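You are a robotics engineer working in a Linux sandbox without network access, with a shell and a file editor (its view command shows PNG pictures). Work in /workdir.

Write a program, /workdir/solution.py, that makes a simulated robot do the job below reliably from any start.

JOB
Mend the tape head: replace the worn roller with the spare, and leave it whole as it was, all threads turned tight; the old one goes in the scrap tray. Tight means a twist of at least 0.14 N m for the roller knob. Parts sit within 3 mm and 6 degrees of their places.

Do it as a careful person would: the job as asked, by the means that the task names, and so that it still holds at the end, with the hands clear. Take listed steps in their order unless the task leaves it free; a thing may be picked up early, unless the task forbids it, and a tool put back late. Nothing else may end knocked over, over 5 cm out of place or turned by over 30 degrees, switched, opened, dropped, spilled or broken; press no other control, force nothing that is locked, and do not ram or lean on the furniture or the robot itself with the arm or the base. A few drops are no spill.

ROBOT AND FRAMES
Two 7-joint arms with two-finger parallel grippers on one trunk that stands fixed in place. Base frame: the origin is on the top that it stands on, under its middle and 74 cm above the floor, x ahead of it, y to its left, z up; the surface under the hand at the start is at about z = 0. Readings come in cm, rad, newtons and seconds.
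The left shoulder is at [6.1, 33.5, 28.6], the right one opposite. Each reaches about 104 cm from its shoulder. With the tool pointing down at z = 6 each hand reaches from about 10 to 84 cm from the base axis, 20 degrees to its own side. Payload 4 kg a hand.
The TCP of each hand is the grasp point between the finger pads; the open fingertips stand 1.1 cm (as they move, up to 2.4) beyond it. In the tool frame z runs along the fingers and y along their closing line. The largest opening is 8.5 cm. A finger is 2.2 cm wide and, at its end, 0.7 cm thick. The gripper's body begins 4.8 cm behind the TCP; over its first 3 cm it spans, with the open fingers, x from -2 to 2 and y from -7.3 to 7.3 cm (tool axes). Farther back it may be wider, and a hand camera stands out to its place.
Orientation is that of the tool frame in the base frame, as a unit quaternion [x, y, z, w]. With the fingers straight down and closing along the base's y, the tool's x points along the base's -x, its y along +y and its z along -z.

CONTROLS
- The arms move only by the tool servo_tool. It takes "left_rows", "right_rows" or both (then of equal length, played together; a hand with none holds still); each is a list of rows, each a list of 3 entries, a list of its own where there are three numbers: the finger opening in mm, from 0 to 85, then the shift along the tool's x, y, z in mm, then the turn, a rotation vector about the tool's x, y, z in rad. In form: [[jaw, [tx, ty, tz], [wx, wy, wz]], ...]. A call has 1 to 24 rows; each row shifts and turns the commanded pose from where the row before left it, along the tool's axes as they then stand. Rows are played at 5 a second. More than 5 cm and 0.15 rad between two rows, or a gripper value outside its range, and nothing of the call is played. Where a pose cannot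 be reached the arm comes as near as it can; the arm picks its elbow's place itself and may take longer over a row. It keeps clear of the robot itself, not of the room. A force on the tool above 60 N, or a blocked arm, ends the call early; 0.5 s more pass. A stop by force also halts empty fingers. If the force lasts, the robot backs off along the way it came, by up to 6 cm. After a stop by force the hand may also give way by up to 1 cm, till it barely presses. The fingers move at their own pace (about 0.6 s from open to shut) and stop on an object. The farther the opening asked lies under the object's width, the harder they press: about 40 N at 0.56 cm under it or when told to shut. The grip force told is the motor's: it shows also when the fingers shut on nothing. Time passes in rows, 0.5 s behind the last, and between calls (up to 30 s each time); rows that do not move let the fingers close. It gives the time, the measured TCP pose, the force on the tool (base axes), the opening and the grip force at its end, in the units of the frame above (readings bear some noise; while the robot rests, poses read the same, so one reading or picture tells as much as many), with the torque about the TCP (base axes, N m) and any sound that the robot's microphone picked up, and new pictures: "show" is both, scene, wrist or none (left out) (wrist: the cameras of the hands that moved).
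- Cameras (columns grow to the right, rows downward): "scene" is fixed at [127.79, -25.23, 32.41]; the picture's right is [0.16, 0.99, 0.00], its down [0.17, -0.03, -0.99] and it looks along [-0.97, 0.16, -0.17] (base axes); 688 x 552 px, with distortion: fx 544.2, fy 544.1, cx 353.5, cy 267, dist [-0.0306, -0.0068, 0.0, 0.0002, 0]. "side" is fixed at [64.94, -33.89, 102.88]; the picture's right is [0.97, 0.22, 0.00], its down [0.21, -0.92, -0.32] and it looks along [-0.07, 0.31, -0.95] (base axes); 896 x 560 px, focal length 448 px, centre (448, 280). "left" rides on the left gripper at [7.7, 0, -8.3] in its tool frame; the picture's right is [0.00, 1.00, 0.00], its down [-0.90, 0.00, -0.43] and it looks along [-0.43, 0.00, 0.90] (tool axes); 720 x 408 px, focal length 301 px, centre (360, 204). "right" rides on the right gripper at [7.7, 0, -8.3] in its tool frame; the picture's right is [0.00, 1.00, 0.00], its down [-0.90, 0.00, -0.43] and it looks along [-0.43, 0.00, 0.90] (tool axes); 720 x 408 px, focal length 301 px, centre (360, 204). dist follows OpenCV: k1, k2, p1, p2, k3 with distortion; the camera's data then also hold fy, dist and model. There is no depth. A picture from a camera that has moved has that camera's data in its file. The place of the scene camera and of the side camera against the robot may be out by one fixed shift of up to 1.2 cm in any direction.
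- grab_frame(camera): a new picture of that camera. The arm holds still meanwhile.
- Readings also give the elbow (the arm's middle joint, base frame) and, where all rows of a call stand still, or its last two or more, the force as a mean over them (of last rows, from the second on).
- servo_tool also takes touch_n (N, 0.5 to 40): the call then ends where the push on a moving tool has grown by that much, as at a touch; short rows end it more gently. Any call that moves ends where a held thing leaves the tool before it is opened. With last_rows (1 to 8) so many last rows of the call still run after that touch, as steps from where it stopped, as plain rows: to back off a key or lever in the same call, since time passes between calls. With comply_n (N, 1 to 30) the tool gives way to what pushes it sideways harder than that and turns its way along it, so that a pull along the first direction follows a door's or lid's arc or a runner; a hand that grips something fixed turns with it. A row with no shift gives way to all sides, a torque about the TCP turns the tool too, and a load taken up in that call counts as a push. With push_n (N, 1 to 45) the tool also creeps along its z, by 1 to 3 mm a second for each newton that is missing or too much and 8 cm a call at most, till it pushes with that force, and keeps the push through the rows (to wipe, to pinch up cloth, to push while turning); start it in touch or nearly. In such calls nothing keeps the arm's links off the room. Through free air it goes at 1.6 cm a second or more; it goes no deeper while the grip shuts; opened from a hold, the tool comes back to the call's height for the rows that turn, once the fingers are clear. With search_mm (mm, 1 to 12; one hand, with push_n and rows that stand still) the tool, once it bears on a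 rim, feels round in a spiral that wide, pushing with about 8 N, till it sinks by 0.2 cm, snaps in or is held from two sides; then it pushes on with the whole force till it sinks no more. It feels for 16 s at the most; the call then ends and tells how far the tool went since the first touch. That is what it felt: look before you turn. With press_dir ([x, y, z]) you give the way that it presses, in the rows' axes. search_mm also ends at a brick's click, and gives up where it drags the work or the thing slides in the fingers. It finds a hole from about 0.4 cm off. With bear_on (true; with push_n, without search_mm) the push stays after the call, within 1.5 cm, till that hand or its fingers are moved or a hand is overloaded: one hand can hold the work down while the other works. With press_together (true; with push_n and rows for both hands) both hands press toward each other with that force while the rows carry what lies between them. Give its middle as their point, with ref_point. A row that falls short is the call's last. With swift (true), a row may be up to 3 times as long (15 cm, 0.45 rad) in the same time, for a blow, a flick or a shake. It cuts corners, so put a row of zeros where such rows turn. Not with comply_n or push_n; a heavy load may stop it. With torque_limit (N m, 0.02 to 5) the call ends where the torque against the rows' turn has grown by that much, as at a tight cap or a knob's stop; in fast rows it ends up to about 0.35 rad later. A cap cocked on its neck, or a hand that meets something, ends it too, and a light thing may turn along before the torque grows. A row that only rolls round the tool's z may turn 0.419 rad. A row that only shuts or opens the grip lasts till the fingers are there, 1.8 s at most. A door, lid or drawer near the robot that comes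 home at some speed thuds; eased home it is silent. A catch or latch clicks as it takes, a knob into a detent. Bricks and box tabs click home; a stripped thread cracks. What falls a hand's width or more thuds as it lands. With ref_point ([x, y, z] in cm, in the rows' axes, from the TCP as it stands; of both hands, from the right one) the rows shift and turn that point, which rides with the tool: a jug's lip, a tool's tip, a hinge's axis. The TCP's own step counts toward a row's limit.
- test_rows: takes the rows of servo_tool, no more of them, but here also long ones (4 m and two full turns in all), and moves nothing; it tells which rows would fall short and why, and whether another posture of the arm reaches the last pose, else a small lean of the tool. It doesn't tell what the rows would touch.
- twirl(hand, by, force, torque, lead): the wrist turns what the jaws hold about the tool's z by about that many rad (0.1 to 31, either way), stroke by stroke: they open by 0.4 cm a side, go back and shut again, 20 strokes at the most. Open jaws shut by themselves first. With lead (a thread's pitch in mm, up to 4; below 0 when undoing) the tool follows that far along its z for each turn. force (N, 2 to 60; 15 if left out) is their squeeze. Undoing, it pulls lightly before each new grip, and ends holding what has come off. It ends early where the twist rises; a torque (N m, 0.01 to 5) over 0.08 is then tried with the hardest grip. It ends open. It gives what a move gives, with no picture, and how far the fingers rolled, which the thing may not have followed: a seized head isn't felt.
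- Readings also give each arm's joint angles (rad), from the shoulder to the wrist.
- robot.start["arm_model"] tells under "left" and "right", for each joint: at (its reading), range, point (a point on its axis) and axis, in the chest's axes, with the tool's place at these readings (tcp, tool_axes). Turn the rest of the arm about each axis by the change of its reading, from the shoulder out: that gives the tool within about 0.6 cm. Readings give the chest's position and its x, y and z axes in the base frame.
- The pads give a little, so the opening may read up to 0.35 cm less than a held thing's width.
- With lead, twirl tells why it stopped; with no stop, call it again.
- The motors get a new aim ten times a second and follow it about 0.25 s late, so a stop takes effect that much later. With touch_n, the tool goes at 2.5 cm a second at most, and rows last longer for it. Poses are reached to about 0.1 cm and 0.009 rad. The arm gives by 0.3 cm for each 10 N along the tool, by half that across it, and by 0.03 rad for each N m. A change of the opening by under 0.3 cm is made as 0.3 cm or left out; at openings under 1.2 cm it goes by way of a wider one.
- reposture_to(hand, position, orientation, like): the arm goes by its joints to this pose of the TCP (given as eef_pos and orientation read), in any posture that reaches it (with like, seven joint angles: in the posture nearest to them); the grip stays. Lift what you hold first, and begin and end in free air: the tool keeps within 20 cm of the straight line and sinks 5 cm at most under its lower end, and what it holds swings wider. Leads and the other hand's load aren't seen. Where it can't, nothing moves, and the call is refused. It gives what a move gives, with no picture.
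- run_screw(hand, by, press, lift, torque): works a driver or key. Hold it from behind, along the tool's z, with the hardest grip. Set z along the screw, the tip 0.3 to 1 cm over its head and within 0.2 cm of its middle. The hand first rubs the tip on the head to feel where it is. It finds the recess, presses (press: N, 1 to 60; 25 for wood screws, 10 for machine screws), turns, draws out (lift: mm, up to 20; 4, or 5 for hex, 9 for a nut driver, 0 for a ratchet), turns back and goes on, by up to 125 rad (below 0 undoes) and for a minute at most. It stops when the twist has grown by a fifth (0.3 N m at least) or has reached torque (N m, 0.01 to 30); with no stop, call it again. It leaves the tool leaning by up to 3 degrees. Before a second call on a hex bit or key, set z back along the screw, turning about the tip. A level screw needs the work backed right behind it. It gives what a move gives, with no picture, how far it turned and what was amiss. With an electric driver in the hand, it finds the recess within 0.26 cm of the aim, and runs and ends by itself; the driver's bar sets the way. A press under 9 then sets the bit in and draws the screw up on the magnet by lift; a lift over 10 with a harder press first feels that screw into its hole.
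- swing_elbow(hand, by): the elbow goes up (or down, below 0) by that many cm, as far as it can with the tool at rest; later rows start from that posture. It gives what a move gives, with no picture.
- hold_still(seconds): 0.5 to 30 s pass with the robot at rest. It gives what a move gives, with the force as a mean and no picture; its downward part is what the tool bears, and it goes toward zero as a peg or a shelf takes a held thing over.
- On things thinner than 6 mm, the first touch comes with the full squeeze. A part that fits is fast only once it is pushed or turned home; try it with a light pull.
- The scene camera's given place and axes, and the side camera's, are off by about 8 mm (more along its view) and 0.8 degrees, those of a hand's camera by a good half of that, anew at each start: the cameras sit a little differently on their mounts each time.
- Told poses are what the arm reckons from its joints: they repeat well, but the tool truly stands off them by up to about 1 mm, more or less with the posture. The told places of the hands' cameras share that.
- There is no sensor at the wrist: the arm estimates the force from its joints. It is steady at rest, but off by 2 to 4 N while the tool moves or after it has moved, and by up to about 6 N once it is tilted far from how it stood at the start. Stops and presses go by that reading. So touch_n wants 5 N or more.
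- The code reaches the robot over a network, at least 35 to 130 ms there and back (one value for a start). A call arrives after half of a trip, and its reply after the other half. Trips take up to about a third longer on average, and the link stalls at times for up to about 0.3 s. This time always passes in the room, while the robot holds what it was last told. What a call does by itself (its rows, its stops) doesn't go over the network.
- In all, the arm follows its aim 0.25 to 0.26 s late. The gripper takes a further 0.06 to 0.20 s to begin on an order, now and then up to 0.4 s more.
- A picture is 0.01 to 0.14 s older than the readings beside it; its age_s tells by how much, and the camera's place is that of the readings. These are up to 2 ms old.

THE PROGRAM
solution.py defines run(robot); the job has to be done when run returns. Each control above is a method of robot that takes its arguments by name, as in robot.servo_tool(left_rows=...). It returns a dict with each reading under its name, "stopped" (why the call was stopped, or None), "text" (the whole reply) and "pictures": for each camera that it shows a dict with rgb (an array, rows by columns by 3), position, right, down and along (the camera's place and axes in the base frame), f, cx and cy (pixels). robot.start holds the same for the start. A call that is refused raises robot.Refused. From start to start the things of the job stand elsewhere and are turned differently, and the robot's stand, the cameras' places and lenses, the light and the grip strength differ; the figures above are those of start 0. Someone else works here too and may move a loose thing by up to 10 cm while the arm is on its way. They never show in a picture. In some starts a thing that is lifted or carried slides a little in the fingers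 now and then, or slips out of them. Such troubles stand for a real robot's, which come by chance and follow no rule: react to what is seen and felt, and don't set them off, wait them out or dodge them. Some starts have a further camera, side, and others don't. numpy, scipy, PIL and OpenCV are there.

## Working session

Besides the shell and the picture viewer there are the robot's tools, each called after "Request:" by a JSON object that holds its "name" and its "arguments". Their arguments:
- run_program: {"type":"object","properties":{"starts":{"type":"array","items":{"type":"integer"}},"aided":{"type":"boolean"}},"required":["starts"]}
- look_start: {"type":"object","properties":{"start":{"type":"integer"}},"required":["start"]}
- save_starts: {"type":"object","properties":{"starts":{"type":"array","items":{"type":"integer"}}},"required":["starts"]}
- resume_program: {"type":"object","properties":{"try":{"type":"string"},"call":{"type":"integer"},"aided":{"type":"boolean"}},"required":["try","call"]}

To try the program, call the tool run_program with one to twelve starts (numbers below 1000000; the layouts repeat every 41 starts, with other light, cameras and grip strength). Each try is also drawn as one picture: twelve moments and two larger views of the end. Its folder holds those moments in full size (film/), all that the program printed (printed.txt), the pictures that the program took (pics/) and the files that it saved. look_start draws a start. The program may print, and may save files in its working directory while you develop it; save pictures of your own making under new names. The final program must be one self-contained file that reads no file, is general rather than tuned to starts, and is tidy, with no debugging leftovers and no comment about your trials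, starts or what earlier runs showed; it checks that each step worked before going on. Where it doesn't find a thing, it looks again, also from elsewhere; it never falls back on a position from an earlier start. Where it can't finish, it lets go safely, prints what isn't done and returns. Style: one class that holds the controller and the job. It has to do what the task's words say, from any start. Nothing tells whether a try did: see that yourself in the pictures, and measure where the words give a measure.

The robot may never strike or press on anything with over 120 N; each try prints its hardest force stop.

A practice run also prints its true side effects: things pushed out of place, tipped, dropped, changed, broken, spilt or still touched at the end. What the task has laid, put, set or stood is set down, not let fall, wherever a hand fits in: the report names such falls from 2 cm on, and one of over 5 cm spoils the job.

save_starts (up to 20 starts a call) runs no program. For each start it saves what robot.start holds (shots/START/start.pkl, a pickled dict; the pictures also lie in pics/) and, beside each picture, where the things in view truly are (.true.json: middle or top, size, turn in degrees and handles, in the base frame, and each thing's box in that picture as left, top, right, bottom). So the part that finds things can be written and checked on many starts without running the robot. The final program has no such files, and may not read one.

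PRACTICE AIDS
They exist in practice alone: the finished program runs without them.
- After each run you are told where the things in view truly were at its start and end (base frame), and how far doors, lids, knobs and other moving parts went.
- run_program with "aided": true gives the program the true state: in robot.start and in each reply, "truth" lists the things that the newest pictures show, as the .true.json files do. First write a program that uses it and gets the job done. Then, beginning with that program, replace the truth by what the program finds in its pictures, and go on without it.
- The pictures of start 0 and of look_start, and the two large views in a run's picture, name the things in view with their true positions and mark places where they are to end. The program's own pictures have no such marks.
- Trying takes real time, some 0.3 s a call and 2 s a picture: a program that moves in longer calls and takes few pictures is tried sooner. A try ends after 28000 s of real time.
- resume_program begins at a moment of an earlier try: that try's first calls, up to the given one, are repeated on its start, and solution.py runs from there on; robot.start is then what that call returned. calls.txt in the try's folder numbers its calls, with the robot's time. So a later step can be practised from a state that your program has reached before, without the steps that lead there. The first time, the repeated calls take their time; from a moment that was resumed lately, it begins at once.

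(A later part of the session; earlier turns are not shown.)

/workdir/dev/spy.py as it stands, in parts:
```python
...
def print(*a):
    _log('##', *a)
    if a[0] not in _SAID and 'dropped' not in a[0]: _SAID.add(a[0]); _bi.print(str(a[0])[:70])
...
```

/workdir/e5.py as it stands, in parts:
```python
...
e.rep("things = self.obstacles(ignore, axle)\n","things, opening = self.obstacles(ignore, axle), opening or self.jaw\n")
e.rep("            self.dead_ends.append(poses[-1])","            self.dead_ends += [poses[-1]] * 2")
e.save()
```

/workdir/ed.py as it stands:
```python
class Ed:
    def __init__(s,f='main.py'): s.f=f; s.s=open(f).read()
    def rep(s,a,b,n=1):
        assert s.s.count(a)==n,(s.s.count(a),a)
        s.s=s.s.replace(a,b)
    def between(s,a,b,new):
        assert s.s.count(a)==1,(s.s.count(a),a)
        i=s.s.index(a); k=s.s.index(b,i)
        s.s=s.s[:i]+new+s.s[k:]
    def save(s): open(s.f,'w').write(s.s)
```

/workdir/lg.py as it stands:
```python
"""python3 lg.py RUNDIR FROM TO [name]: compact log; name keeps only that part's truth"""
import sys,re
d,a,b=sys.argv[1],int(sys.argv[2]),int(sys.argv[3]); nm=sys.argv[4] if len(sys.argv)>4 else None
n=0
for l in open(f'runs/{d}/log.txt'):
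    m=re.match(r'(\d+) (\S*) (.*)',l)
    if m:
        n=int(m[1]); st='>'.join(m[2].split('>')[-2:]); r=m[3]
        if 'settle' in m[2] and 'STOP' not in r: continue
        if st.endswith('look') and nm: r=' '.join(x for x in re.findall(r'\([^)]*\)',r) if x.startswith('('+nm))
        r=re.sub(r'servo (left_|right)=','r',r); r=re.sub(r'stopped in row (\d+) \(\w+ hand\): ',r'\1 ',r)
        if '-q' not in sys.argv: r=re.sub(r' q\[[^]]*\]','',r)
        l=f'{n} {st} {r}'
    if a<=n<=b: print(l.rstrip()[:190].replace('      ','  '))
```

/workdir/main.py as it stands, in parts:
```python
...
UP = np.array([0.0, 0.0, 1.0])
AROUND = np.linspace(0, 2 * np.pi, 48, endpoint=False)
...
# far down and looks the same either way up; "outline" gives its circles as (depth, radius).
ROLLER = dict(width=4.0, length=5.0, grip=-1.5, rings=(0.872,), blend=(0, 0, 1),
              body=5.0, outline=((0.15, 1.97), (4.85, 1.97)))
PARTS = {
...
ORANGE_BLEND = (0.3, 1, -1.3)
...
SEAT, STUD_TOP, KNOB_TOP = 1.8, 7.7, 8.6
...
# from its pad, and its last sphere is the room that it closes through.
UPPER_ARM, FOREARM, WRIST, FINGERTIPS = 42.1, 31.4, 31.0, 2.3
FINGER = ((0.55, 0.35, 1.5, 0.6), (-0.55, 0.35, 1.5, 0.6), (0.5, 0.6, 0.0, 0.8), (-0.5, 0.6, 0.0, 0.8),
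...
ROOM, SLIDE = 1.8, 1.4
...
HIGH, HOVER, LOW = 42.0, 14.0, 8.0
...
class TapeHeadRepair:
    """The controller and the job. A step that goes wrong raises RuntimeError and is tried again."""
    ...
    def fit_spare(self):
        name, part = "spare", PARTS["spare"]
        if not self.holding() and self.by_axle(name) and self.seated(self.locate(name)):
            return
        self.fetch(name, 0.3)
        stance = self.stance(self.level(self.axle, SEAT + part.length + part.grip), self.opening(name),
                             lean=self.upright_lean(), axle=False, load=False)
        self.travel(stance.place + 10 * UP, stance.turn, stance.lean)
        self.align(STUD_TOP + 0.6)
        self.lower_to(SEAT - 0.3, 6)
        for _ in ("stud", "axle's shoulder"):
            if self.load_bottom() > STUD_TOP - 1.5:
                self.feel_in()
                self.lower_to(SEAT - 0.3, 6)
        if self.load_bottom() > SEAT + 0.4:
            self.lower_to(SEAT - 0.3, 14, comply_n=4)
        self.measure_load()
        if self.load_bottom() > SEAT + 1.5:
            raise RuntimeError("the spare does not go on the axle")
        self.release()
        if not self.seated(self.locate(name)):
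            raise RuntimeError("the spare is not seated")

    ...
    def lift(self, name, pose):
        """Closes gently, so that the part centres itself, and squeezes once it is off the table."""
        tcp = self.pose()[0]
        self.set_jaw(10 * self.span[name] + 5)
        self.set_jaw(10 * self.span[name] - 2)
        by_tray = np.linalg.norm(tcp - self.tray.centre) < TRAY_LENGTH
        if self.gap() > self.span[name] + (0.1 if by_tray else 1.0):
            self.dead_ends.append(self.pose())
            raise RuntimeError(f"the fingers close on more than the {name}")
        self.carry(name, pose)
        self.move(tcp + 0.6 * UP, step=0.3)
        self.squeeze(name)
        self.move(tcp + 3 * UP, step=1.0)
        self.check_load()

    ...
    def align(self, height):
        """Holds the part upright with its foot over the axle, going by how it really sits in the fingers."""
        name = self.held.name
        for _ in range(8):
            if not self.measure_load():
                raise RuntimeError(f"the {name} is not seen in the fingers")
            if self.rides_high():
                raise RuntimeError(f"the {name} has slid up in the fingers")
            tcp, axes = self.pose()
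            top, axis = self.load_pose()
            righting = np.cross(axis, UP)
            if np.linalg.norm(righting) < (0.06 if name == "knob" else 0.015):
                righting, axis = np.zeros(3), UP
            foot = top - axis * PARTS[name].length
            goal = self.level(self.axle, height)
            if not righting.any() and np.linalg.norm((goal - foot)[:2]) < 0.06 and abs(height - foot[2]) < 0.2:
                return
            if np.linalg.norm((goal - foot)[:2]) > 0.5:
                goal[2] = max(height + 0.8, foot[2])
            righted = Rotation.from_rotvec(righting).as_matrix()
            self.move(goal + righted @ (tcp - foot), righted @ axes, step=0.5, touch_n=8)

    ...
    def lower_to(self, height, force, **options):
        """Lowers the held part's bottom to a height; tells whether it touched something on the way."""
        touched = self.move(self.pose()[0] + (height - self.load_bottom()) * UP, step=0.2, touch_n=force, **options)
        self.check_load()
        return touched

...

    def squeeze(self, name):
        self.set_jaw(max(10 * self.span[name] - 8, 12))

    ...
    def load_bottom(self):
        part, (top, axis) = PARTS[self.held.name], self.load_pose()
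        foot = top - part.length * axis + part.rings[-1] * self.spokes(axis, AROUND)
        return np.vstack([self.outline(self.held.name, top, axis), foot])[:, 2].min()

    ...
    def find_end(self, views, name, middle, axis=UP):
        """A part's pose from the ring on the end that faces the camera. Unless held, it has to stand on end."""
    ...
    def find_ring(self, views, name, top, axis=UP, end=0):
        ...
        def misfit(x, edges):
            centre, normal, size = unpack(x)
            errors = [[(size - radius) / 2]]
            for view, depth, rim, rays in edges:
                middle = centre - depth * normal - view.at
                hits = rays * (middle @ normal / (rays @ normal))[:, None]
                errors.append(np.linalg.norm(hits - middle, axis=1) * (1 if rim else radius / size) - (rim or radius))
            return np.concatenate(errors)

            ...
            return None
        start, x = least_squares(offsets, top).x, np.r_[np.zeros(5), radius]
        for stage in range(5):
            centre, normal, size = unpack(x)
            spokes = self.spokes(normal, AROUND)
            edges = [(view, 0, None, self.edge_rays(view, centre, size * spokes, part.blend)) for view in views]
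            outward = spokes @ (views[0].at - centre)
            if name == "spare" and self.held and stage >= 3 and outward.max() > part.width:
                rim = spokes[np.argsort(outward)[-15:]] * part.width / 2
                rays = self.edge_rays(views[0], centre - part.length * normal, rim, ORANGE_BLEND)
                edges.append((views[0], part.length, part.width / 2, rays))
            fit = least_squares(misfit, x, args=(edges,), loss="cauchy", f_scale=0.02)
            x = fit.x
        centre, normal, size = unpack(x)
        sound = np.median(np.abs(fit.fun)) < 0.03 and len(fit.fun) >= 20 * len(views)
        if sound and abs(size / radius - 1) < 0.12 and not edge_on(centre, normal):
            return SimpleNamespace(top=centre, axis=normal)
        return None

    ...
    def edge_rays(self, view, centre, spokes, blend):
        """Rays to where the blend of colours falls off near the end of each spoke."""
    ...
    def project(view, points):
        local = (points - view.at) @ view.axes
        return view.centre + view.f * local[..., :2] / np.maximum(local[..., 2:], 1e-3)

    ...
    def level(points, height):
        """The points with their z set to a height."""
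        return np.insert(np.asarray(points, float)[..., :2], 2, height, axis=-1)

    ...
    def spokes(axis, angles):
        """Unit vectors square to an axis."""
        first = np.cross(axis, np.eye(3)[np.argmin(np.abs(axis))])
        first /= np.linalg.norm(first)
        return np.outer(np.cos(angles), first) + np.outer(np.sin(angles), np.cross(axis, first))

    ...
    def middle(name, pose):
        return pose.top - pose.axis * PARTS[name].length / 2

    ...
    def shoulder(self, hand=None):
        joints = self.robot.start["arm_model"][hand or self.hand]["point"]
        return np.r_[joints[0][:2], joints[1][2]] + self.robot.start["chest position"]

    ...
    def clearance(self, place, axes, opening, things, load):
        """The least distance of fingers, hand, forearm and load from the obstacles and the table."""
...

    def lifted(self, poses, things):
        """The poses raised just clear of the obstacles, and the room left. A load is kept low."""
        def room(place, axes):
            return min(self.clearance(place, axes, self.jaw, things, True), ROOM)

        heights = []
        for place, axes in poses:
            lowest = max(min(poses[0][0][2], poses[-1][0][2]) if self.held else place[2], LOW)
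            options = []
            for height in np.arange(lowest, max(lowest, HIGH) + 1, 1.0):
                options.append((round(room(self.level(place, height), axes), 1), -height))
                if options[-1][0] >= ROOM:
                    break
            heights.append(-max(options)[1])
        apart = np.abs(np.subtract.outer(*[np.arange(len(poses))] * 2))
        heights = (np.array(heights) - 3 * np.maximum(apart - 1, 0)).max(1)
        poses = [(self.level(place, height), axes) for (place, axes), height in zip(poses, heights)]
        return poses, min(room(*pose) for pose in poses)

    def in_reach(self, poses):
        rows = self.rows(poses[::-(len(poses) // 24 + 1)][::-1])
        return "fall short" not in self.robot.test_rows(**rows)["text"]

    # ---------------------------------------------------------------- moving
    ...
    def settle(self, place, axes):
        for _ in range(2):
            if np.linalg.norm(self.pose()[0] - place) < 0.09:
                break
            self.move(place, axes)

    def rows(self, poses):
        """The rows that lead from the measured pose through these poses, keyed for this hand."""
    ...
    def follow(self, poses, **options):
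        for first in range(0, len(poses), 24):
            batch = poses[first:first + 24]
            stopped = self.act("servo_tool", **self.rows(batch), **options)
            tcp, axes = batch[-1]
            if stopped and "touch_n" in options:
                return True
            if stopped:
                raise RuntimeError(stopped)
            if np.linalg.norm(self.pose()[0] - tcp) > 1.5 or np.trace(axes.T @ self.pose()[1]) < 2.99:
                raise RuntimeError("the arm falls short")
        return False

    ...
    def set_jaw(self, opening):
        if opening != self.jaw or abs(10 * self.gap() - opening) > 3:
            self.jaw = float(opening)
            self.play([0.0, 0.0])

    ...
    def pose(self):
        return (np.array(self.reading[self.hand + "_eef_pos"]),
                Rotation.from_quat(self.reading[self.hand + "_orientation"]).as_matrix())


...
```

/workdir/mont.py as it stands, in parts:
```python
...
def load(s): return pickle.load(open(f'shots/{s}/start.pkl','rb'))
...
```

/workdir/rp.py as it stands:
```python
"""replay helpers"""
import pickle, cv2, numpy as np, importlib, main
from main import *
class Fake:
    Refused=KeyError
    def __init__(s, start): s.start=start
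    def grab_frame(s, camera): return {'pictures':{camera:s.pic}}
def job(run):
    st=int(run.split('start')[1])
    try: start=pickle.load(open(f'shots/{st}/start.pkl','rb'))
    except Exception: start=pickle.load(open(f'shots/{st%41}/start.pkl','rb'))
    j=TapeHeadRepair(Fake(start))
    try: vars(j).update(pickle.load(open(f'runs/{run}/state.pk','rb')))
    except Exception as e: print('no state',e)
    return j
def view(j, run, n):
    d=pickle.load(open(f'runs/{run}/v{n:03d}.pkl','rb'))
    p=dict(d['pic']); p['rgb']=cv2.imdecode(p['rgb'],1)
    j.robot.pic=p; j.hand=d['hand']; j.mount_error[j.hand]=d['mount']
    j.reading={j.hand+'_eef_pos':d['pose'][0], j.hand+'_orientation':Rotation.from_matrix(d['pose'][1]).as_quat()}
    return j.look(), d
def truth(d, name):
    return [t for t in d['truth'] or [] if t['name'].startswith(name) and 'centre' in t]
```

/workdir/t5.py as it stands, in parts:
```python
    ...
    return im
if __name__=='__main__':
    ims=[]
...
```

```bash
cd /workdir && cat t4.py; cat pm.py; python3 t4.py 025_start132 | tail -20; python3 t4.py 025_start153 | tail -30
```

```text
"""re-run find_end on all in-hand frames vs truth"""
from rp import *
import glob,re,os,sys,collections
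rng=np.random.default_rng(0); S=collections.defaultdict(list)
for run in sorted(os.listdir('runs')):
    if not run.startswith(sys.argv[1]): continue
    j=job(run); out=[]
    for f in sorted(glob.glob(f'runs/{run}/v*.pkl')):
        n=int(f[-7:-4]); d=pickle.load(open(f,'rb'))
        if 'measure_load' not in d['stack']: continue
        v,d=view(j,run,n); tcp,R=j.pose()
        c=[t for t in d['truth'] if 'centre' in t and np.linalg.norm(t['centre']-tcp)<3 and t['name'][:4] in('spar','worn','roll')]
        if not c: continue
        t=min(c,key=lambda t:np.linalg.norm(t['centre']-tcp)); name={'spar':'spare','worn':'worn roller','roll':'knob'}[t['name'][:4]]
        if 3<t['tilt']<177: continue
        mid=np.array(t['centre']); j.held=True
        r=j.find_end([v],name,mid+rng.normal(0,.3,3)+[0,0,rng.uniform(0,1.2)],UP)
        if r is None or r.axis[2]<0: print(run,n,name,'None' if r is None else 'flipped',np.arccos(-R[2,2]).round(2),t['tilt']); continue
        e=j.middle(name,r)-mid; x=j.level(R[:,0],0); x/=np.linalg.norm(x); y=np.cross(UP,x)
        S[name].append([e@x,e@y,e[2],np.degrees(r.axis@x),np.degrees(r.axis@y)])
for k,v in S.items(): print(k,len(v),'mean',np.round(np.mean(v,0),2),'sd',np.round(np.std(v,0),2),'max',np.round(np.abs(v).max(0),2))
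import sys, cv2, numpy as np, pickle
def rd(f):
    if f.endswith('.pkl'):
        d=pickle.load(open(f,'rb')); d=d.get('pic',d); r=d['rgb']; r=cv2.imdecode(r,1) if r.ndim<3 else r; return r[:,:,::-1].copy()
    return cv2.imread(f)
out,cols=sys.argv[1],int(sys.argv[2]); files=sys.argv[3:]
crop=None; sc=1
if files[0].startswith('crop='): crop=[int(a) for a in files[0][5:].split(',')]; files=files[1:]
if files[0].startswith('s='): sc=float(files[0][2:]); files=files[1:]
ims=[]
for f in files:
    im=rd(f)
    if crop: im=im[crop[1]:crop[3],crop[0]:crop[2]]
    im=cv2.resize(im,None,fx=sc,fy=sc,interpolation=cv2.INTER_CUBIC if sc>1 else cv2.INTER_AREA)
    cv2.putText(im,f.split('/')[-2][-5:]+f.split('/')[-1][:-4],(3,14),0,0.5,(0,255,255),1); ims.append(im)
H=max(i.shape[0] for i in ims);W=max(i.shape[1] for i in ims)
ims=[np.pad(i,((0,H-i.shape[0]),(0,W-i.shape[1]),(0,0))) for i in ims]
while len(ims)%cols: ims.append(np.zeros_like(ims[0]))
cv2.imwrite(out,np.vstack([np.hstack(ims[i:i+cols]) for i in range(0,len(ims),cols)]))
knob 5 mean [ 0.02 -0.05 -0.04 -0.43  0.66] sd [0.04 0.04 0.03 0.17 0.29] max [0.06 0.13 0.09 0.63 1.  ]
worn roller 2 mean [-0.03 -0.02  0.03  2.72  1.89] sd [0.02 0.03 0.01 0.02 0.09] max [0.05 0.05 0.04 2.73 1.98]
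spare 13 mean [ 0.18 -0.02  0.2   0.57  0.07] sd [0.06 0.02 0.09 0.69 0.18] max [0.26 0.06 0.34 2.43 0.53]
knob 10 mean [-0.14 -0.   -0.22 -0.86  0.57] sd [0.04 0.02 0.04 0.39 0.23] max [0.2  0.04 0.28 1.16 0.87]
worn roller 2 mean [-0.18  0.09 -0.2   0.75 -0.69] sd [0.01 0.   0.01 0.22 0.01] max [0.19 0.09 0.21 0.97 0.7 ]
spare 19 mean [ 0.01 -0.02  0.06  0.49 -0.51] sd [0.04 0.03 0.07 0.56 0.24] max [0.09 0.07 0.14 1.94 0.77]
```

```bash
cd /workdir && cat > t9.py <<'E'
from rp import *
import sys
ims=[]
for run,n in [('025_start132',266),('025_start132',269),('025_start132',271),('025_start153',213),('025_start153',215),('025_start153',217)]:
    j=job(run)
    try: v,d=view(j,run,n)
    except Exception as e: print(run,n,'none'); continue
    t=truth(d,'spare')[0]; mid=np.array(t['centre']); j.held=True
    got=[]
    er=j.edge_rays
    def spy(view,centre,spokes,blend):
        r=er(view,centre,spokes,blend); got.append(j.project(view,r+view.at)); return r
    j.edge_rays=spy
    r=j.find_end([v],'spare',mid,UP); print(run,n,t,r)
    im=np.uint8(v.rgb[:,:,::-1]); S=4; x0,y0=270,150
    im=cv2.resize(im[y0:y0+200,x0:x0+180],None,fx=S,fy=S,interpolation=cv2.INTER_CUBIC)
    for P in got[-2:]:
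        for p in P: cv2.circle(im,tuple(np.int32(((p-[x0,y0])+.5)*S)),2,(255,0,0),-1)
    for dep,rad in ((0,2),(5,2),(0,.872)):
        for p in j.project(v,r.top-dep*r.axis+rad*j.spokes(r.axis,AROUND)): cv2.circle(im,tuple(np.int32(((p-[x0,y0])+.5)*S)),1,(0,255,0),-1)
    ims.append(im)
while len(ims)%3: ims.append(ims[0]*0)
cv2.imwrite('o.png',np.vstack([np.hstack(ims[i:i+3]) for i in range(0,len(ims),3)]))
E
python3 t9.py; python3 lg.py 025_start153 205 216 spare
```

```text
025_start132 266 {'name': 'spare', 'centre': [26.8, -5.7, 5.6], 'size': [4.0, 4.0, 5.0], 'yaw': -48.0, 'tilt': 0, 'foot_top_z': [3.1, 8.1]} namespace(top=array([26.8247694 , -5.75091176,  8.07462397]), axis=array([ 0.00478885, -0.00689586,  0.99996476]))
025_start132 269 {'name': 'spare', 'centre': [58.4, 9.1, 14.4], 'size': [4.0, 4.0, 5.0], 'yaw': -10.0, 'tilt': 0, 'foot_top_z': [11.9, 16.9]} namespace(top=array([58.65466452,  8.98620281, 17.10106044]), axis=array([ 0.0384405 , -0.01788423,  0.99910084]))
025_start132 271 {'name': 'spare', 'centre': [58.4, 9.0, 10.5], 'size': [4.0, 4.0, 5.0], 'yaw': -10.0, 'tilt': 2, 'foot_top_z': [7.9, 13.1]} namespace(top=array([58.55401304,  8.87255698, 13.1944208 ]), axis=array([ 0.00536911, -0.00570486,  0.99996931]))
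025_start153 213 none
025_start153 215 {'name': 'spare', 'centre': [51.6, -9.1, 14.4], 'size': [4.0, 4.0, 5.0], 'yaw': 43.0, 'tilt': 3, 'foot_top_z': [11.7, 17.0]} namespace(top=array([51.70520988, -9.07519862, 16.92946002]), axis=array([ 0.00921712, -0.00482538,  0.99994588]))
025_start153 217 {'name': 'spare', 'centre': [51.4, -9.0, 10.8], 'size': [4.0, 4.0, 5.0], 'yaw': 43.0, 'tilt': 3, 'foot_top_z': [8.1, 13.4]} namespace(top=array([51.47135997, -9.08319495, 13.32634127]), axis=array([ 0.00565508, -0.01233516,  0.99990793]))
205 align>move r8 touch=8 t467 p[51.3,-8.93,11.61] F[-0.9,1.8,1.8] Tz0.0 g3.87/31.5
206 measure_load>look (spare,[51.4,-9.0,10.7],3,43.0)
  find_end {top: [51.43,-9.0,13.28],axis: [0.0,-0.0,1.0]}
207 lower_to>move r24 touch=6 t473 p[51.32,-9.01,7.46] F[1.4,-0.1,-2.1] Tz-0.07 g3.87/31.8 STOP 24 the force on the tool changed by as mu
208 lower_to>move r14 touch=14 compl=4 t475 p[51.32,-8.98,7.11] F[-0.8,1.0,-0.8] Tz-0.04 g3.87/31.6 STOP 7 the force on the tool changed by as muc
209 measure_load>look (spare,[51.5,-9.0,6.2],2,43.0)
  find_end {top: [51.51,-9.0,8.81],axis: [0.01,0.0,1.0]}
## fit_spare: the spare does not go on the axle
210 back_off hold_ secon=1.0 t477 p[51.32,-8.98,7.13] F[-1.1,0.9,-1.0] Tz-0.04 g3.87/31.4
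211 back_off>move r14 touch=15 t480 p[51.22,-8.94,14.13] F[0.0,0.4,-1.4] Tz-0.3 g3.87/31.5
212 measure_load>look (spare,[51.4,-9.0,13.2],3,43.0)
  find_end {top: [51.42,-8.98,15.81],axis: [0.01,-0.0,1.0]}
  stance {place: [51.45,-9.01,5.3],turn: 0.0,lean: 0.05,opening: 56.0,room: 1.44,score: 1.2}
214 fit_spare>travel r4 t482 p[51.44,-9.07,15.22] F[-0.5,1.2,1.6] Tz-0.11 g3.87/31.5
215 measure_load>look (spare,[51.6,-9.1,14.4],3,43.0)
  find_end {top: [51.71,-9.08,16.93],axis: [0.01,-0.0,1.0]}
216 align>move r8 touch=8 t484 p[51.28,-9.06,11.61] F[-0.1,0.1,-0.9] Tz-0.14 g3.87/31.4
```

View /workdir/o.png

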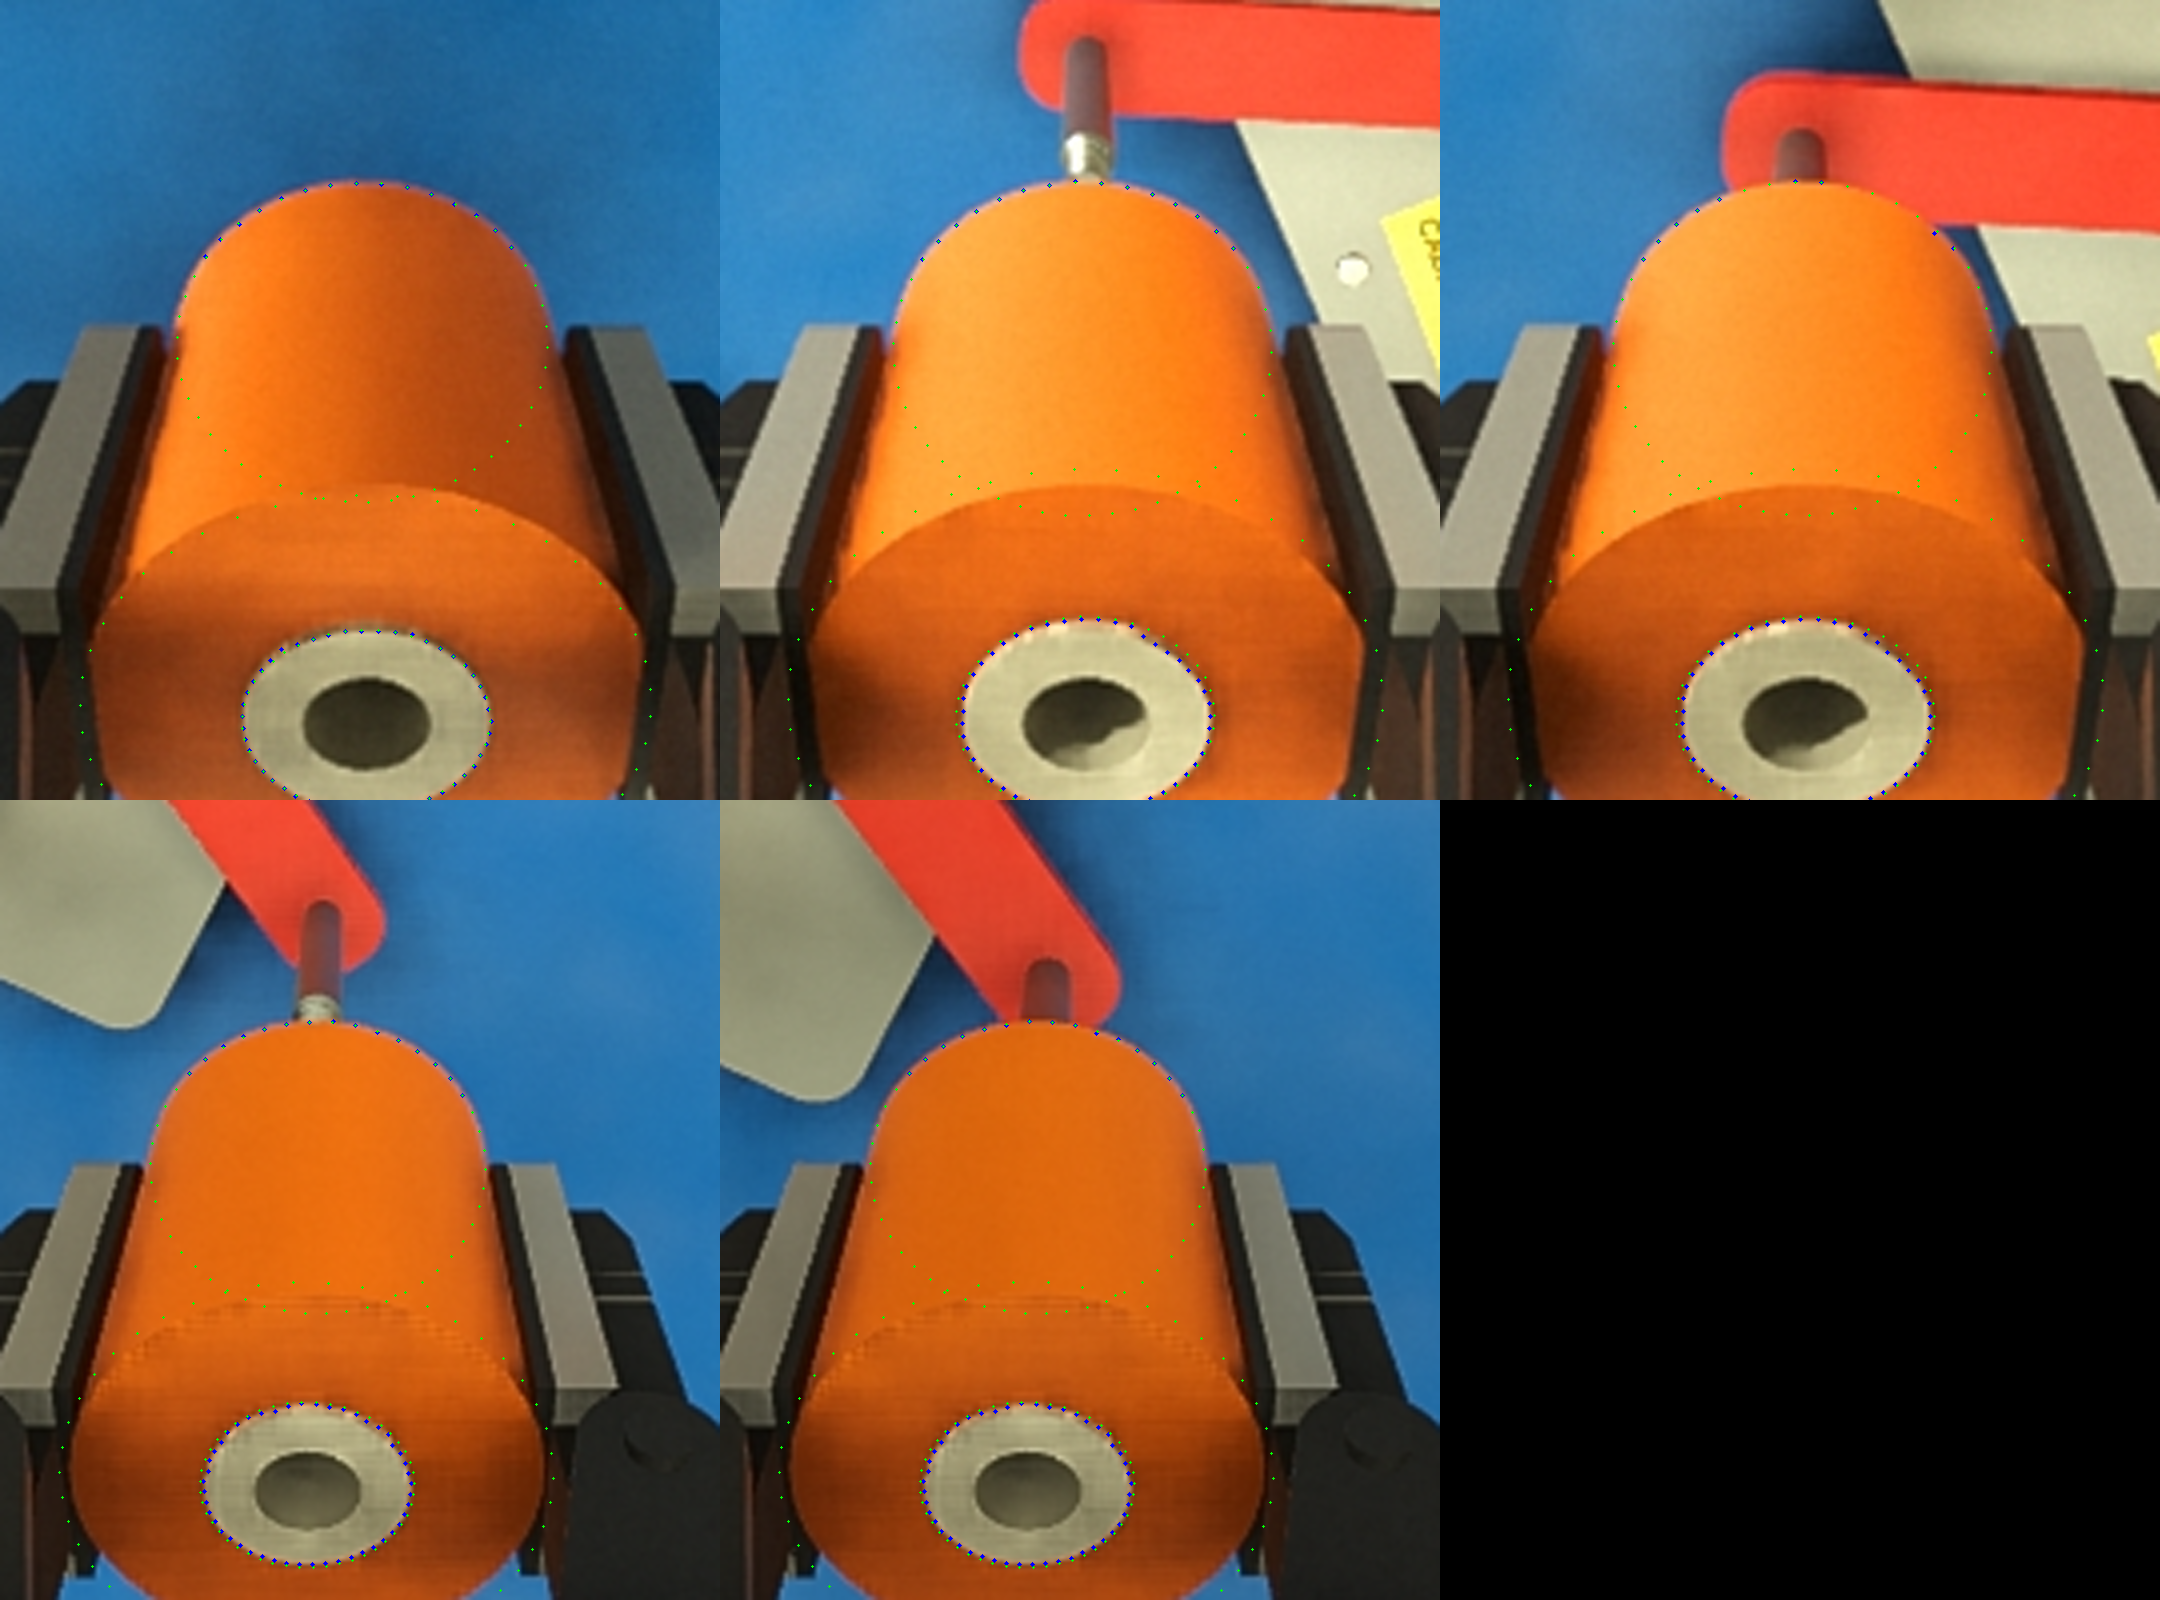

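```bash
cd /workdir && cp main.py dev/main_v8.py && cat > t10.py <<'E'
"""in-hand spare fit variants vs truth (tilt 0 frames)"""
import glob,os,sys,collections,pickle,numpy as np,types
from multiprocessing import Pool
import rp
src=open('main.py').read()
def variant(w,n,rr=2.0,rad=0.872):
    s=src.replace("errors = [[(size - radius) / 2]]",f"errors = [[(size - radius) / 2]*(1 if len(views)>1 else {w})]" if w<0 else f"errors = [[(size - radius) * {w}]]").replace("[-15:]",f"[-{n}:]")
    s=s.replace("edges.append((views[0], part.length, part.width / 2, rays))",f"edges.append((views[0], part.length, {rr}, rays))").replace("rings=(0.872,)",f"rings=({rad},)")
    m=types.ModuleType('m'); exec(s,m.__dict__); return m
V={k:variant(*k) for k in eval(sys.argv[1])}
def work(run):
    out=[]
    try: j=rp.job(run)
    except Exception: return out
    last=None
    for f in sorted(glob.glob(f'runs/{run}/v*.pkl')):
        n=int(f[-7:-4]); d=pickle.load(open(f,'rb'))
        if 'measure_load' not in d.get('stack',''): continue
        t=rp.truth(d,'spare')
        if not t or t[0]['tilt'] not in (0,180) or np.linalg.norm(t[0]['centre']-d['pose'][0])>3: continue
        v,d=rp.view(j,run,n); tcp,R=j.pose(); mid=np.array(t[0]['centre']); x=j.level(R[:,0],0); x/=np.linalg.norm(x); y=np.cross(rp.UP,x)
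        row={}
        for k,m in V.items():
            jj=m.TapeHeadRepair(j.robot); jj.held=True
            r=jj.find_end([v],'spare',mid+[.1,-.1,.2],rp.UP)
            if r is None: row[k]=[np.nan]*6; continue
            e=j.middle('spare',r)-mid; ef=e-2.5*(r.axis-rp.UP)
            row[k]=[e@x,e@y,e[2],np.degrees(r.axis@x),np.degrees(r.axis@y),ef@x]
        out.append((run,n,row))
    return out
if __name__=='__main__':
    runs=[r for r in sorted(os.listdir('runs')) if '016'<=r[:3]]
    with Pool(os.cpu_count()) as p: res=sum(p.map(work,runs),[])
    print(len(res))
    for k in V:
        a=np.array([r[2][k] for r in res]); print(k,'nan',np.isnan(a[:,0]).sum(),'mean',np.round(np.nanmean(a,0),2),'sd',np.round(np.nanstd(a,0),2),'max',np.round(np.nanmax(np.abs(a),0),2))
E
nproc; time python3 t10.py "[(0.5,15),(0.5,19),(10,15),(10,19),(50,15),(50,19),(3,19)]" 2>&1 | tail -12
```

```text
2
The above exception was the direct cause of the following exception:

Traceback (most recent call last):
  File "/workdir/t10.py", line 33, in <module>
    with Pool(os.cpu_count()) as p: res=sum(p.map(work,runs),[])
                                            ~~~~~^^^^^^^^^^^
FileNotFoundError: [Errno 2] No such file or directory: 'runs/020_start39/v001.pkl'
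real	1m17.834s
user	2m18.196s
sys	0m4.276s
```

```bash
cd /workdir && ls runs/020_start39 | head; sed -i "s/if '016'<=r\[:3\]/if '016'<=r[:3]!='020'/" t10.py; time python3 t10.py "[(0.5,15),(0.5,19),(10,15),(10,19),(50,15),(50,19),(3,19)]" 2>&1 | tail -12
```

```text
calls.txt
film
film.png
log.txt
pics
printed.txt
solution.py
state.pk
v007.pkl
v010.pkl
no state Ran out of input
no state Ran out of input
no state Ran out of input
no state Ran out of input
252
(0.5, 15) nan 10 mean [-0.05  0.01 -0.02  0.76  0.01 -0.08] sd [0.12 0.09 0.12 0.81 0.25 0.11] max [0.37 0.25 0.43 4.06 1.11 0.37]
(0.5, 19) nan 10 mean [-0.05  0.01 -0.02  0.77  0.01 -0.08] sd [0.12 0.09 0.12 0.79 0.25 0.11] max [0.35 0.25 0.43 3.98 1.11 0.37]
(10, 15) nan 10 mean [-0.08  0.01 -0.06  0.45  0.02 -0.1 ] sd [0.11 0.09 0.1  0.48 0.25 0.11] max [0.36 0.25 0.34 1.72 1.11 0.37]
(10, 19) nan 10 mean [-0.07  0.01 -0.06  0.46  0.02 -0.09] sd [0.11 0.09 0.1  0.5  0.25 0.11] max [0.35 0.25 0.33 2.82 1.11 0.37]
(50, 15) nan 10 mean [-0.08  0.01 -0.06  0.45  0.02 -0.1 ] sd [0.11 0.09 0.1  0.47 0.25 0.11] max [0.36 0.25 0.34 1.7  1.11 0.37]
(50, 19) nan 10 mean [-0.08  0.01 -0.06  0.44  0.02 -0.09] sd [0.11 0.09 0.1  0.48 0.25 0.11] max [0.35 0.25 0.34 1.69 1.11 0.37]
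(3, 19) nan 10 mean [-0.06  0.01 -0.04  0.58  0.01 -0.09] sd [0.11 0.09 0.11 0.68 0.25 0.11] max [0.35 0.25 0.4  3.81 1.11 0.37]
real	1m6.672s
user	1m58.665s
sys	0m2.129s
```

```bash
cd /workdir && cat >> t10.py <<'E'
    k=list(V)[0]
    print([(r[0],r[1]) for r in res if np.isnan(r[2][k][0])])
    print([(r[0],r[1],np.round(r[2][k][3:5],1).tolist()) for r in res if np.hypot(*r[2][k][3:5])>1.3])
E
time python3 t10.py "[(20,15,1.97),(20,15,1.98),(20,15,2.02),(20,15,2.0,.865),(20,15,2.0,.86)]" 2>&1 | tail -8
```

```text
252
(20, 15, 1.97) nan 10 mean [-0.05  0.01 -0.04  0.2   0.03 -0.06] sd [0.11 0.09 0.1  0.48 0.26 0.11] max [0.32 0.25 0.32 1.65 1.11 0.32]
(20, 15, 1.98) nan 10 mean [-0.06  0.01 -0.05  0.28  0.02 -0.07] sd [0.11 0.09 0.1  0.47 0.25 0.11] max [0.33 0.25 0.32 1.65 1.11 0.34]
(20, 15, 2.02) nan 10 mean [-0.1   0.01 -0.07  0.62  0.01 -0.12] sd [0.11 0.09 0.1  0.49 0.25 0.11] max [0.38 0.25 0.35 1.9  1.11 0.4 ]
(20, 15, 2.0, 0.865) nan 10 mean [-0.05  0.01 -0.02  0.71  0.02 -0.09] sd [0.11 0.09 0.09 0.5  0.25 0.11] max [0.33 0.25 0.3  2.   1.12 0.36]
(20, 15, 2.0, 0.86) nan 10 mean [-0.04  0.01  0.01  0.91  0.02 -0.08] sd [0.11 0.09 0.09 0.53 0.25 0.11] max [0.31 0.25 0.28 2.26 1.13 0.35]
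[('017_start36', 243), ('018_start33', 151), ('018_start33', 154), ('018_start33', 157), ('021_start2', 247), ('022_start36', 180), ('023_start74', 167), ('023_start77', 160), ('023_start77', 163), ('023_start77', 166)]
[('018_start28', 135, [1.4, -0.1]), ('019_start30', 168, [1.4, -0.0]), ('021_start5', 180, [1.5, 0.3]), ('022_start12', 223, [-1.0, -1.0]), ('023_start64', 136, [1.7, 0.6]), ('024_start116', 133, [1.5, 0.2]), ('024_start82', 275, [1.3, 0.1])]
real	0m57.137s
user	1m39.693s
sys	0m2.087s
```

```bash
cd /workdir && python3 pm.py o.png 3 crop=180,60,540,408 runs/017_start36/v243.pkl runs/018_start33/v151.pkl runs/021_start2/v247.pkl runs/022_start36/v180.pkl runs/023_start74/v167.pkl runs/023_start77/v160.pkl; python3 lg.py 023_start77 150 170 spare | cut -c1-150
```

```text
150 pick>travel r6 t391 p[9.61,-15.75,9.4] F[1.9,-0.8,0.8] Tz-0.35 g5.61/0.0
151 has_moved>look (spare,[9.7,-15.8,2.5],0,-144.0)
  has_moved False
152 pick>move r12 touch=8 t394 p[9.69,-15.63,3.52] F[0.5,-1.3,-0.8] Tz-0.15 g5.61/0.1
154 has_moved>look (spare,[9.7,-15.8,2.5],0,-144.0)
  has_moved False
155 lift>set_jaw r2 t396 p[9.6,-15.71,3.43] F[1.9,-1.1,0.8] Tz-0.19 g4.51/0.0
156 lift>set_jaw r2 t397 p[9.61,-15.71,3.44] F[2.6,-1.7,0.9] Tz-0.22 g3.89/2.0
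157 lift>move r2 t398 p[9.56,-15.66,4.03] F[1.6,0.0,-1.4] Tz-0.22 g3.89/2.4
158 squeeze>set_jaw r2 t399 p[9.56,-15.69,4.04] F[1.4,-0.8,-0.6] Tz-0.19 g3.89/26.3
159 lift>move r3 t400 p[9.55,-15.72,6.44] F[1.8,-0.6,-1.3] Tz-0.37 g3.89/26.7
160 measure_load>look (spare,[9.6,-15.8,5.5],0,-144.0)
  find_end None
  stance {place: [15.0,0.0,2.79],turn: 0.3,lean: -0.4,opening: 56.0,room: 1.59,score: 1.18}
162 carry_to>travel r8 t403 p[15.03,0.08,7.96] F[2.4,-1.4,-1.0] Tz-0.11 g3.89/26.4
163 measure_load>look (spare,[15.0,0.0,7.0],0,-131.0)
  find_end None
164 lower_to>move r24 touch=6 t408 p[15.06,0.02,3.46] F[0.9,-1.7,3.0] Tz-0.16 g3.89/26.5
165 lower_to>move r19 touch=6 t409 p[15.06,0.04,3.46] F[3.2,-1.3,1.4] Tz-0.31 g3.89/27.0 STOP 2 the force on the tool changed by as muc
166 measure_load>look (spare,[15.0,0.0,2.5],0,-131.0)
  find_end None
167 release>set_jaw r2 t411 p[15.0,0.1,3.46] F[2.7,-1.0,0.0] Tz-0.31 g4.41/0.2
168 release>set_jaw r2 t412 p[15.0,0.1,3.45] F[2.7,-1.0,-0.1] Tz-0.32 g5.61/0.0
169 release>move r4 t413 p[14.95,0.13,9.51] F[0.5,-0.6,-1.8] Tz-0.35 g5.61/0.0
170 inspect>set_jaw r2 t415 p[14.95,0.12,9.48] F[0.3,-0.9,-2.4] Tz-0.31 g8.53/0.1
  stance {place: [11.2,1.1,14.0],turn: 0.0,lean: 0.0,opening: 85.0,room: 1.91,score: 1.2}
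```

View /workdir/o.png

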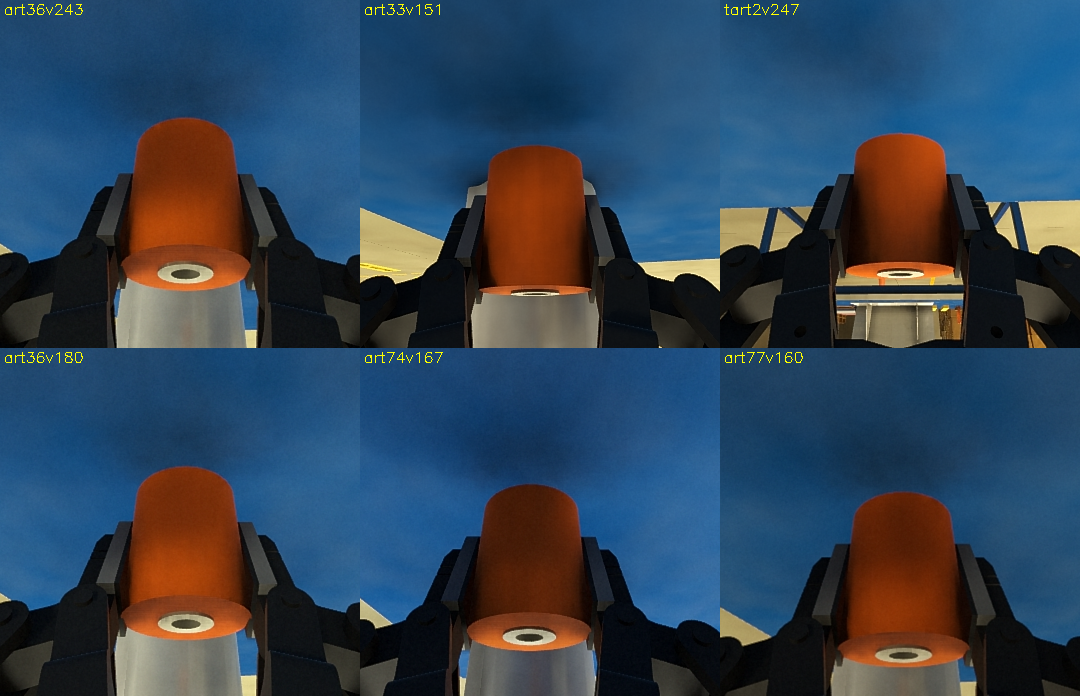

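```bash
cd /workdir && cat > e1.py <<'E'
from ed import Ed
e=Ed()
e.rep("errors = [[(size - radius) / 2]]","errors = [[(size - radius) * (0.5 if len(views) > 1 else 20)]]")
e.rep("""                rim = spokes[np.argsort(outward)[-15:]] * part.width / 2
                rays = self.edge_rays(views[0], centre - part.length * normal, rim, ORANGE_BLEND)
                edges.append((views[0], part.length, part.width / 2, rays))
""","""                rim = spokes[np.argsort(outward)[-15:]] * ROLLER_RIM
                rays = self.edge_rays(views[0], centre - part.length * normal, rim, ORANGE_BLEND)
                edges.append((views[0], part.length, ROLLER_RIM, rays))
""")
e.rep("""ROLLER = dict(width=4.0, length=5.0, grip=-1.5, rings=(0.872,), blend=(0, 0, 1),
              body=5.0, outline=((0.15, 1.97), (4.85, 1.97)))""","""ROLLER_RIM = 1.97
ROLLER = dict(width=4.0, length=5.0, grip=-1.5, rings=(0.872,), blend=(0, 0, 1),
              body=5.0, outline=((0.15, ROLLER_RIM), (4.85, ROLLER_RIM)))""")
e.rep('(0.06 if name == "knob" else 0.015)','(0.06 if name == "knob" else 0.02)')
e.rep("""        if self.load_bottom() > SEAT + 0.4:
            self.lower_to(SEAT - 0.3, 14, comply_n=4)
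""","""        for _ in range(2):
            if self.load_bottom() > SEAT + 0.4:
                self.ease(name)
                self.squeeze(name)
                self.lower_to(SEAT - 0.3, 12, comply_n=4)
""")
e.rep("""        self.set_jaw(10 * self.span[name] - 2)
        by_tray""","""        self.ease(name)
        by_tray""")
e.rep("""    def squeeze(self, name):
""","""    def ease(self, name):
        \"\"\"Holds the part so lightly that it can line itself up between the pads or on the axle.\"\"\"
        self.set_jaw(10 * self.span[name] - 2)

    def squeeze(self, name):
""")
e.between("    def lifted(self, poses, things):","    def in_reach(",'''    def lifted(self, poses, things):
        """The poses raised clear of the obstacles within the arm's reach, and the room left. A load is kept low."""
        def room(place, axes):
            return min(self.clearance(place, axes, self.jaw, things, True), ROOM)

        heights, ceilings = [], []
        for place, axes in poses:
            wrist = place - WRIST * axes[:, 2] - self.shoulder()
            ceilings.append(max(place[2] - wrist[2] + np.sqrt(max(STRETCH ** 2 - wrist[:2] @ wrist[:2], 0)), LOW))
            lowest = max(min(poses[0][0][2], poses[-1][0][2]) if self.held else place[2], LOW)
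            options = []
            for height in np.arange(min(lowest, ceilings[-1]), min(max(lowest, HIGH), ceilings[-1]) + 0.01):
                left = room(self.level(place, height), axes)
                options.append((left + 3 * min(left - 0.6, 0) - 0.1 * height, height))
                if left >= ROOM:
                    break
            heights.append(max(options)[1])
        apart = np.abs(np.subtract.outer(*[np.arange(len(poses))] * 2))
        heights = np.minimum((np.array(heights) - 3 * np.maximum(apart - 1, 0)).max(1), ceilings)
        poses = [(self.level(place, height), axes) for (place, axes), height in zip(poses, heights)]
        return poses, min(room(*pose) for pose in poses)

''')
e.rep("UPPER_ARM, FOREARM, WRIST, FINGERTIPS = 42.1, 31.4, 31.0, 2.3","UPPER_ARM, FOREARM, STRETCH, WRIST, FINGERTIPS = 42.1, 31.4, 72.8, 31.0, 2.3")
e.rep("""2.99:
                raise RuntimeError("the arm falls short")""","""2.99:
                self.dead_ends.append(poses[-1])
                raise RuntimeError("the arm falls short")""")
e.save()
E
python3 e1.py; cat t8.py | head -60; cat dev/offset.py
```

```text
"""crops round a part with mask outline: t8.py out name run:n ..."""
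import sys; from rp import *
ims=[]; name=sys.argv[2]
for a in sys.argv[3:]:
    run,n=a.split(':'); j=job('016_start0'); v,d=view(j,run.replace('/','_start'),int(n))
    ks=[t for t in truth(d,{'knob':'roller','spare':'spare','worn roller':'worn'}[name]) if name!='knob' or t['centre'][2]<3]
    c=np.clip(np.int32(j.project(v,np.array(ks[0]['centre']))),0,(719,407))
    im=np.uint8(255*(v.rgb/255)**0.7).copy()
    cs,_=cv2.findContours(v.masks[name],cv2.RETR_LIST,cv2.CHAIN_APPROX_NONE); cv2.drawContours(im,cs,-1,(255,0,255),1)
    im=np.pad(im,((80,80),(80,80),(0,0)))[c[1]:c[1]+160,c[0]:c[0]+160,::-1]
    im=cv2.resize(im,None,fx=1.5,fy=1.5,interpolation=cv2.INTER_CUBIC); cv2.putText(im,a+' %s'%ks[0]['tilt'],(3,14),0,0.5,(0,255,255),1); ims.append(im)
while len(ims)%6: ims.append(0*ims[0])
cv2.imwrite(sys.argv[1],np.vstack([np.hstack(ims[i:i+6]) for i in range(0,len(ims),6)]))
# practice harness: misaligns the part after align()
def dev_run(j):
    rng = np.random.default_rng(int(abs(j.reading['left_eef_pos'][0]*1000 + j.reading['right_eef_pos'][1]*77777)))
    todo = {'spare': [rng.choice([0.25, 0.35, 0.5])], 'knob': [rng.choice([0.0, 0.25, 0.4])]}; align = j.align
    def sab(height):
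        align(height)
        if todo[j.held.name]:
            d = todo[j.held.name].pop(0); a = rng.uniform(0, 6.28)
            _log('## OFFSET', j.held.name, d, round(a, 1))
            j.move(j.pose()[0] + d*np.array([np.cos(a), np.sin(a), 0]))
    j.align = sab
    j.run()
```

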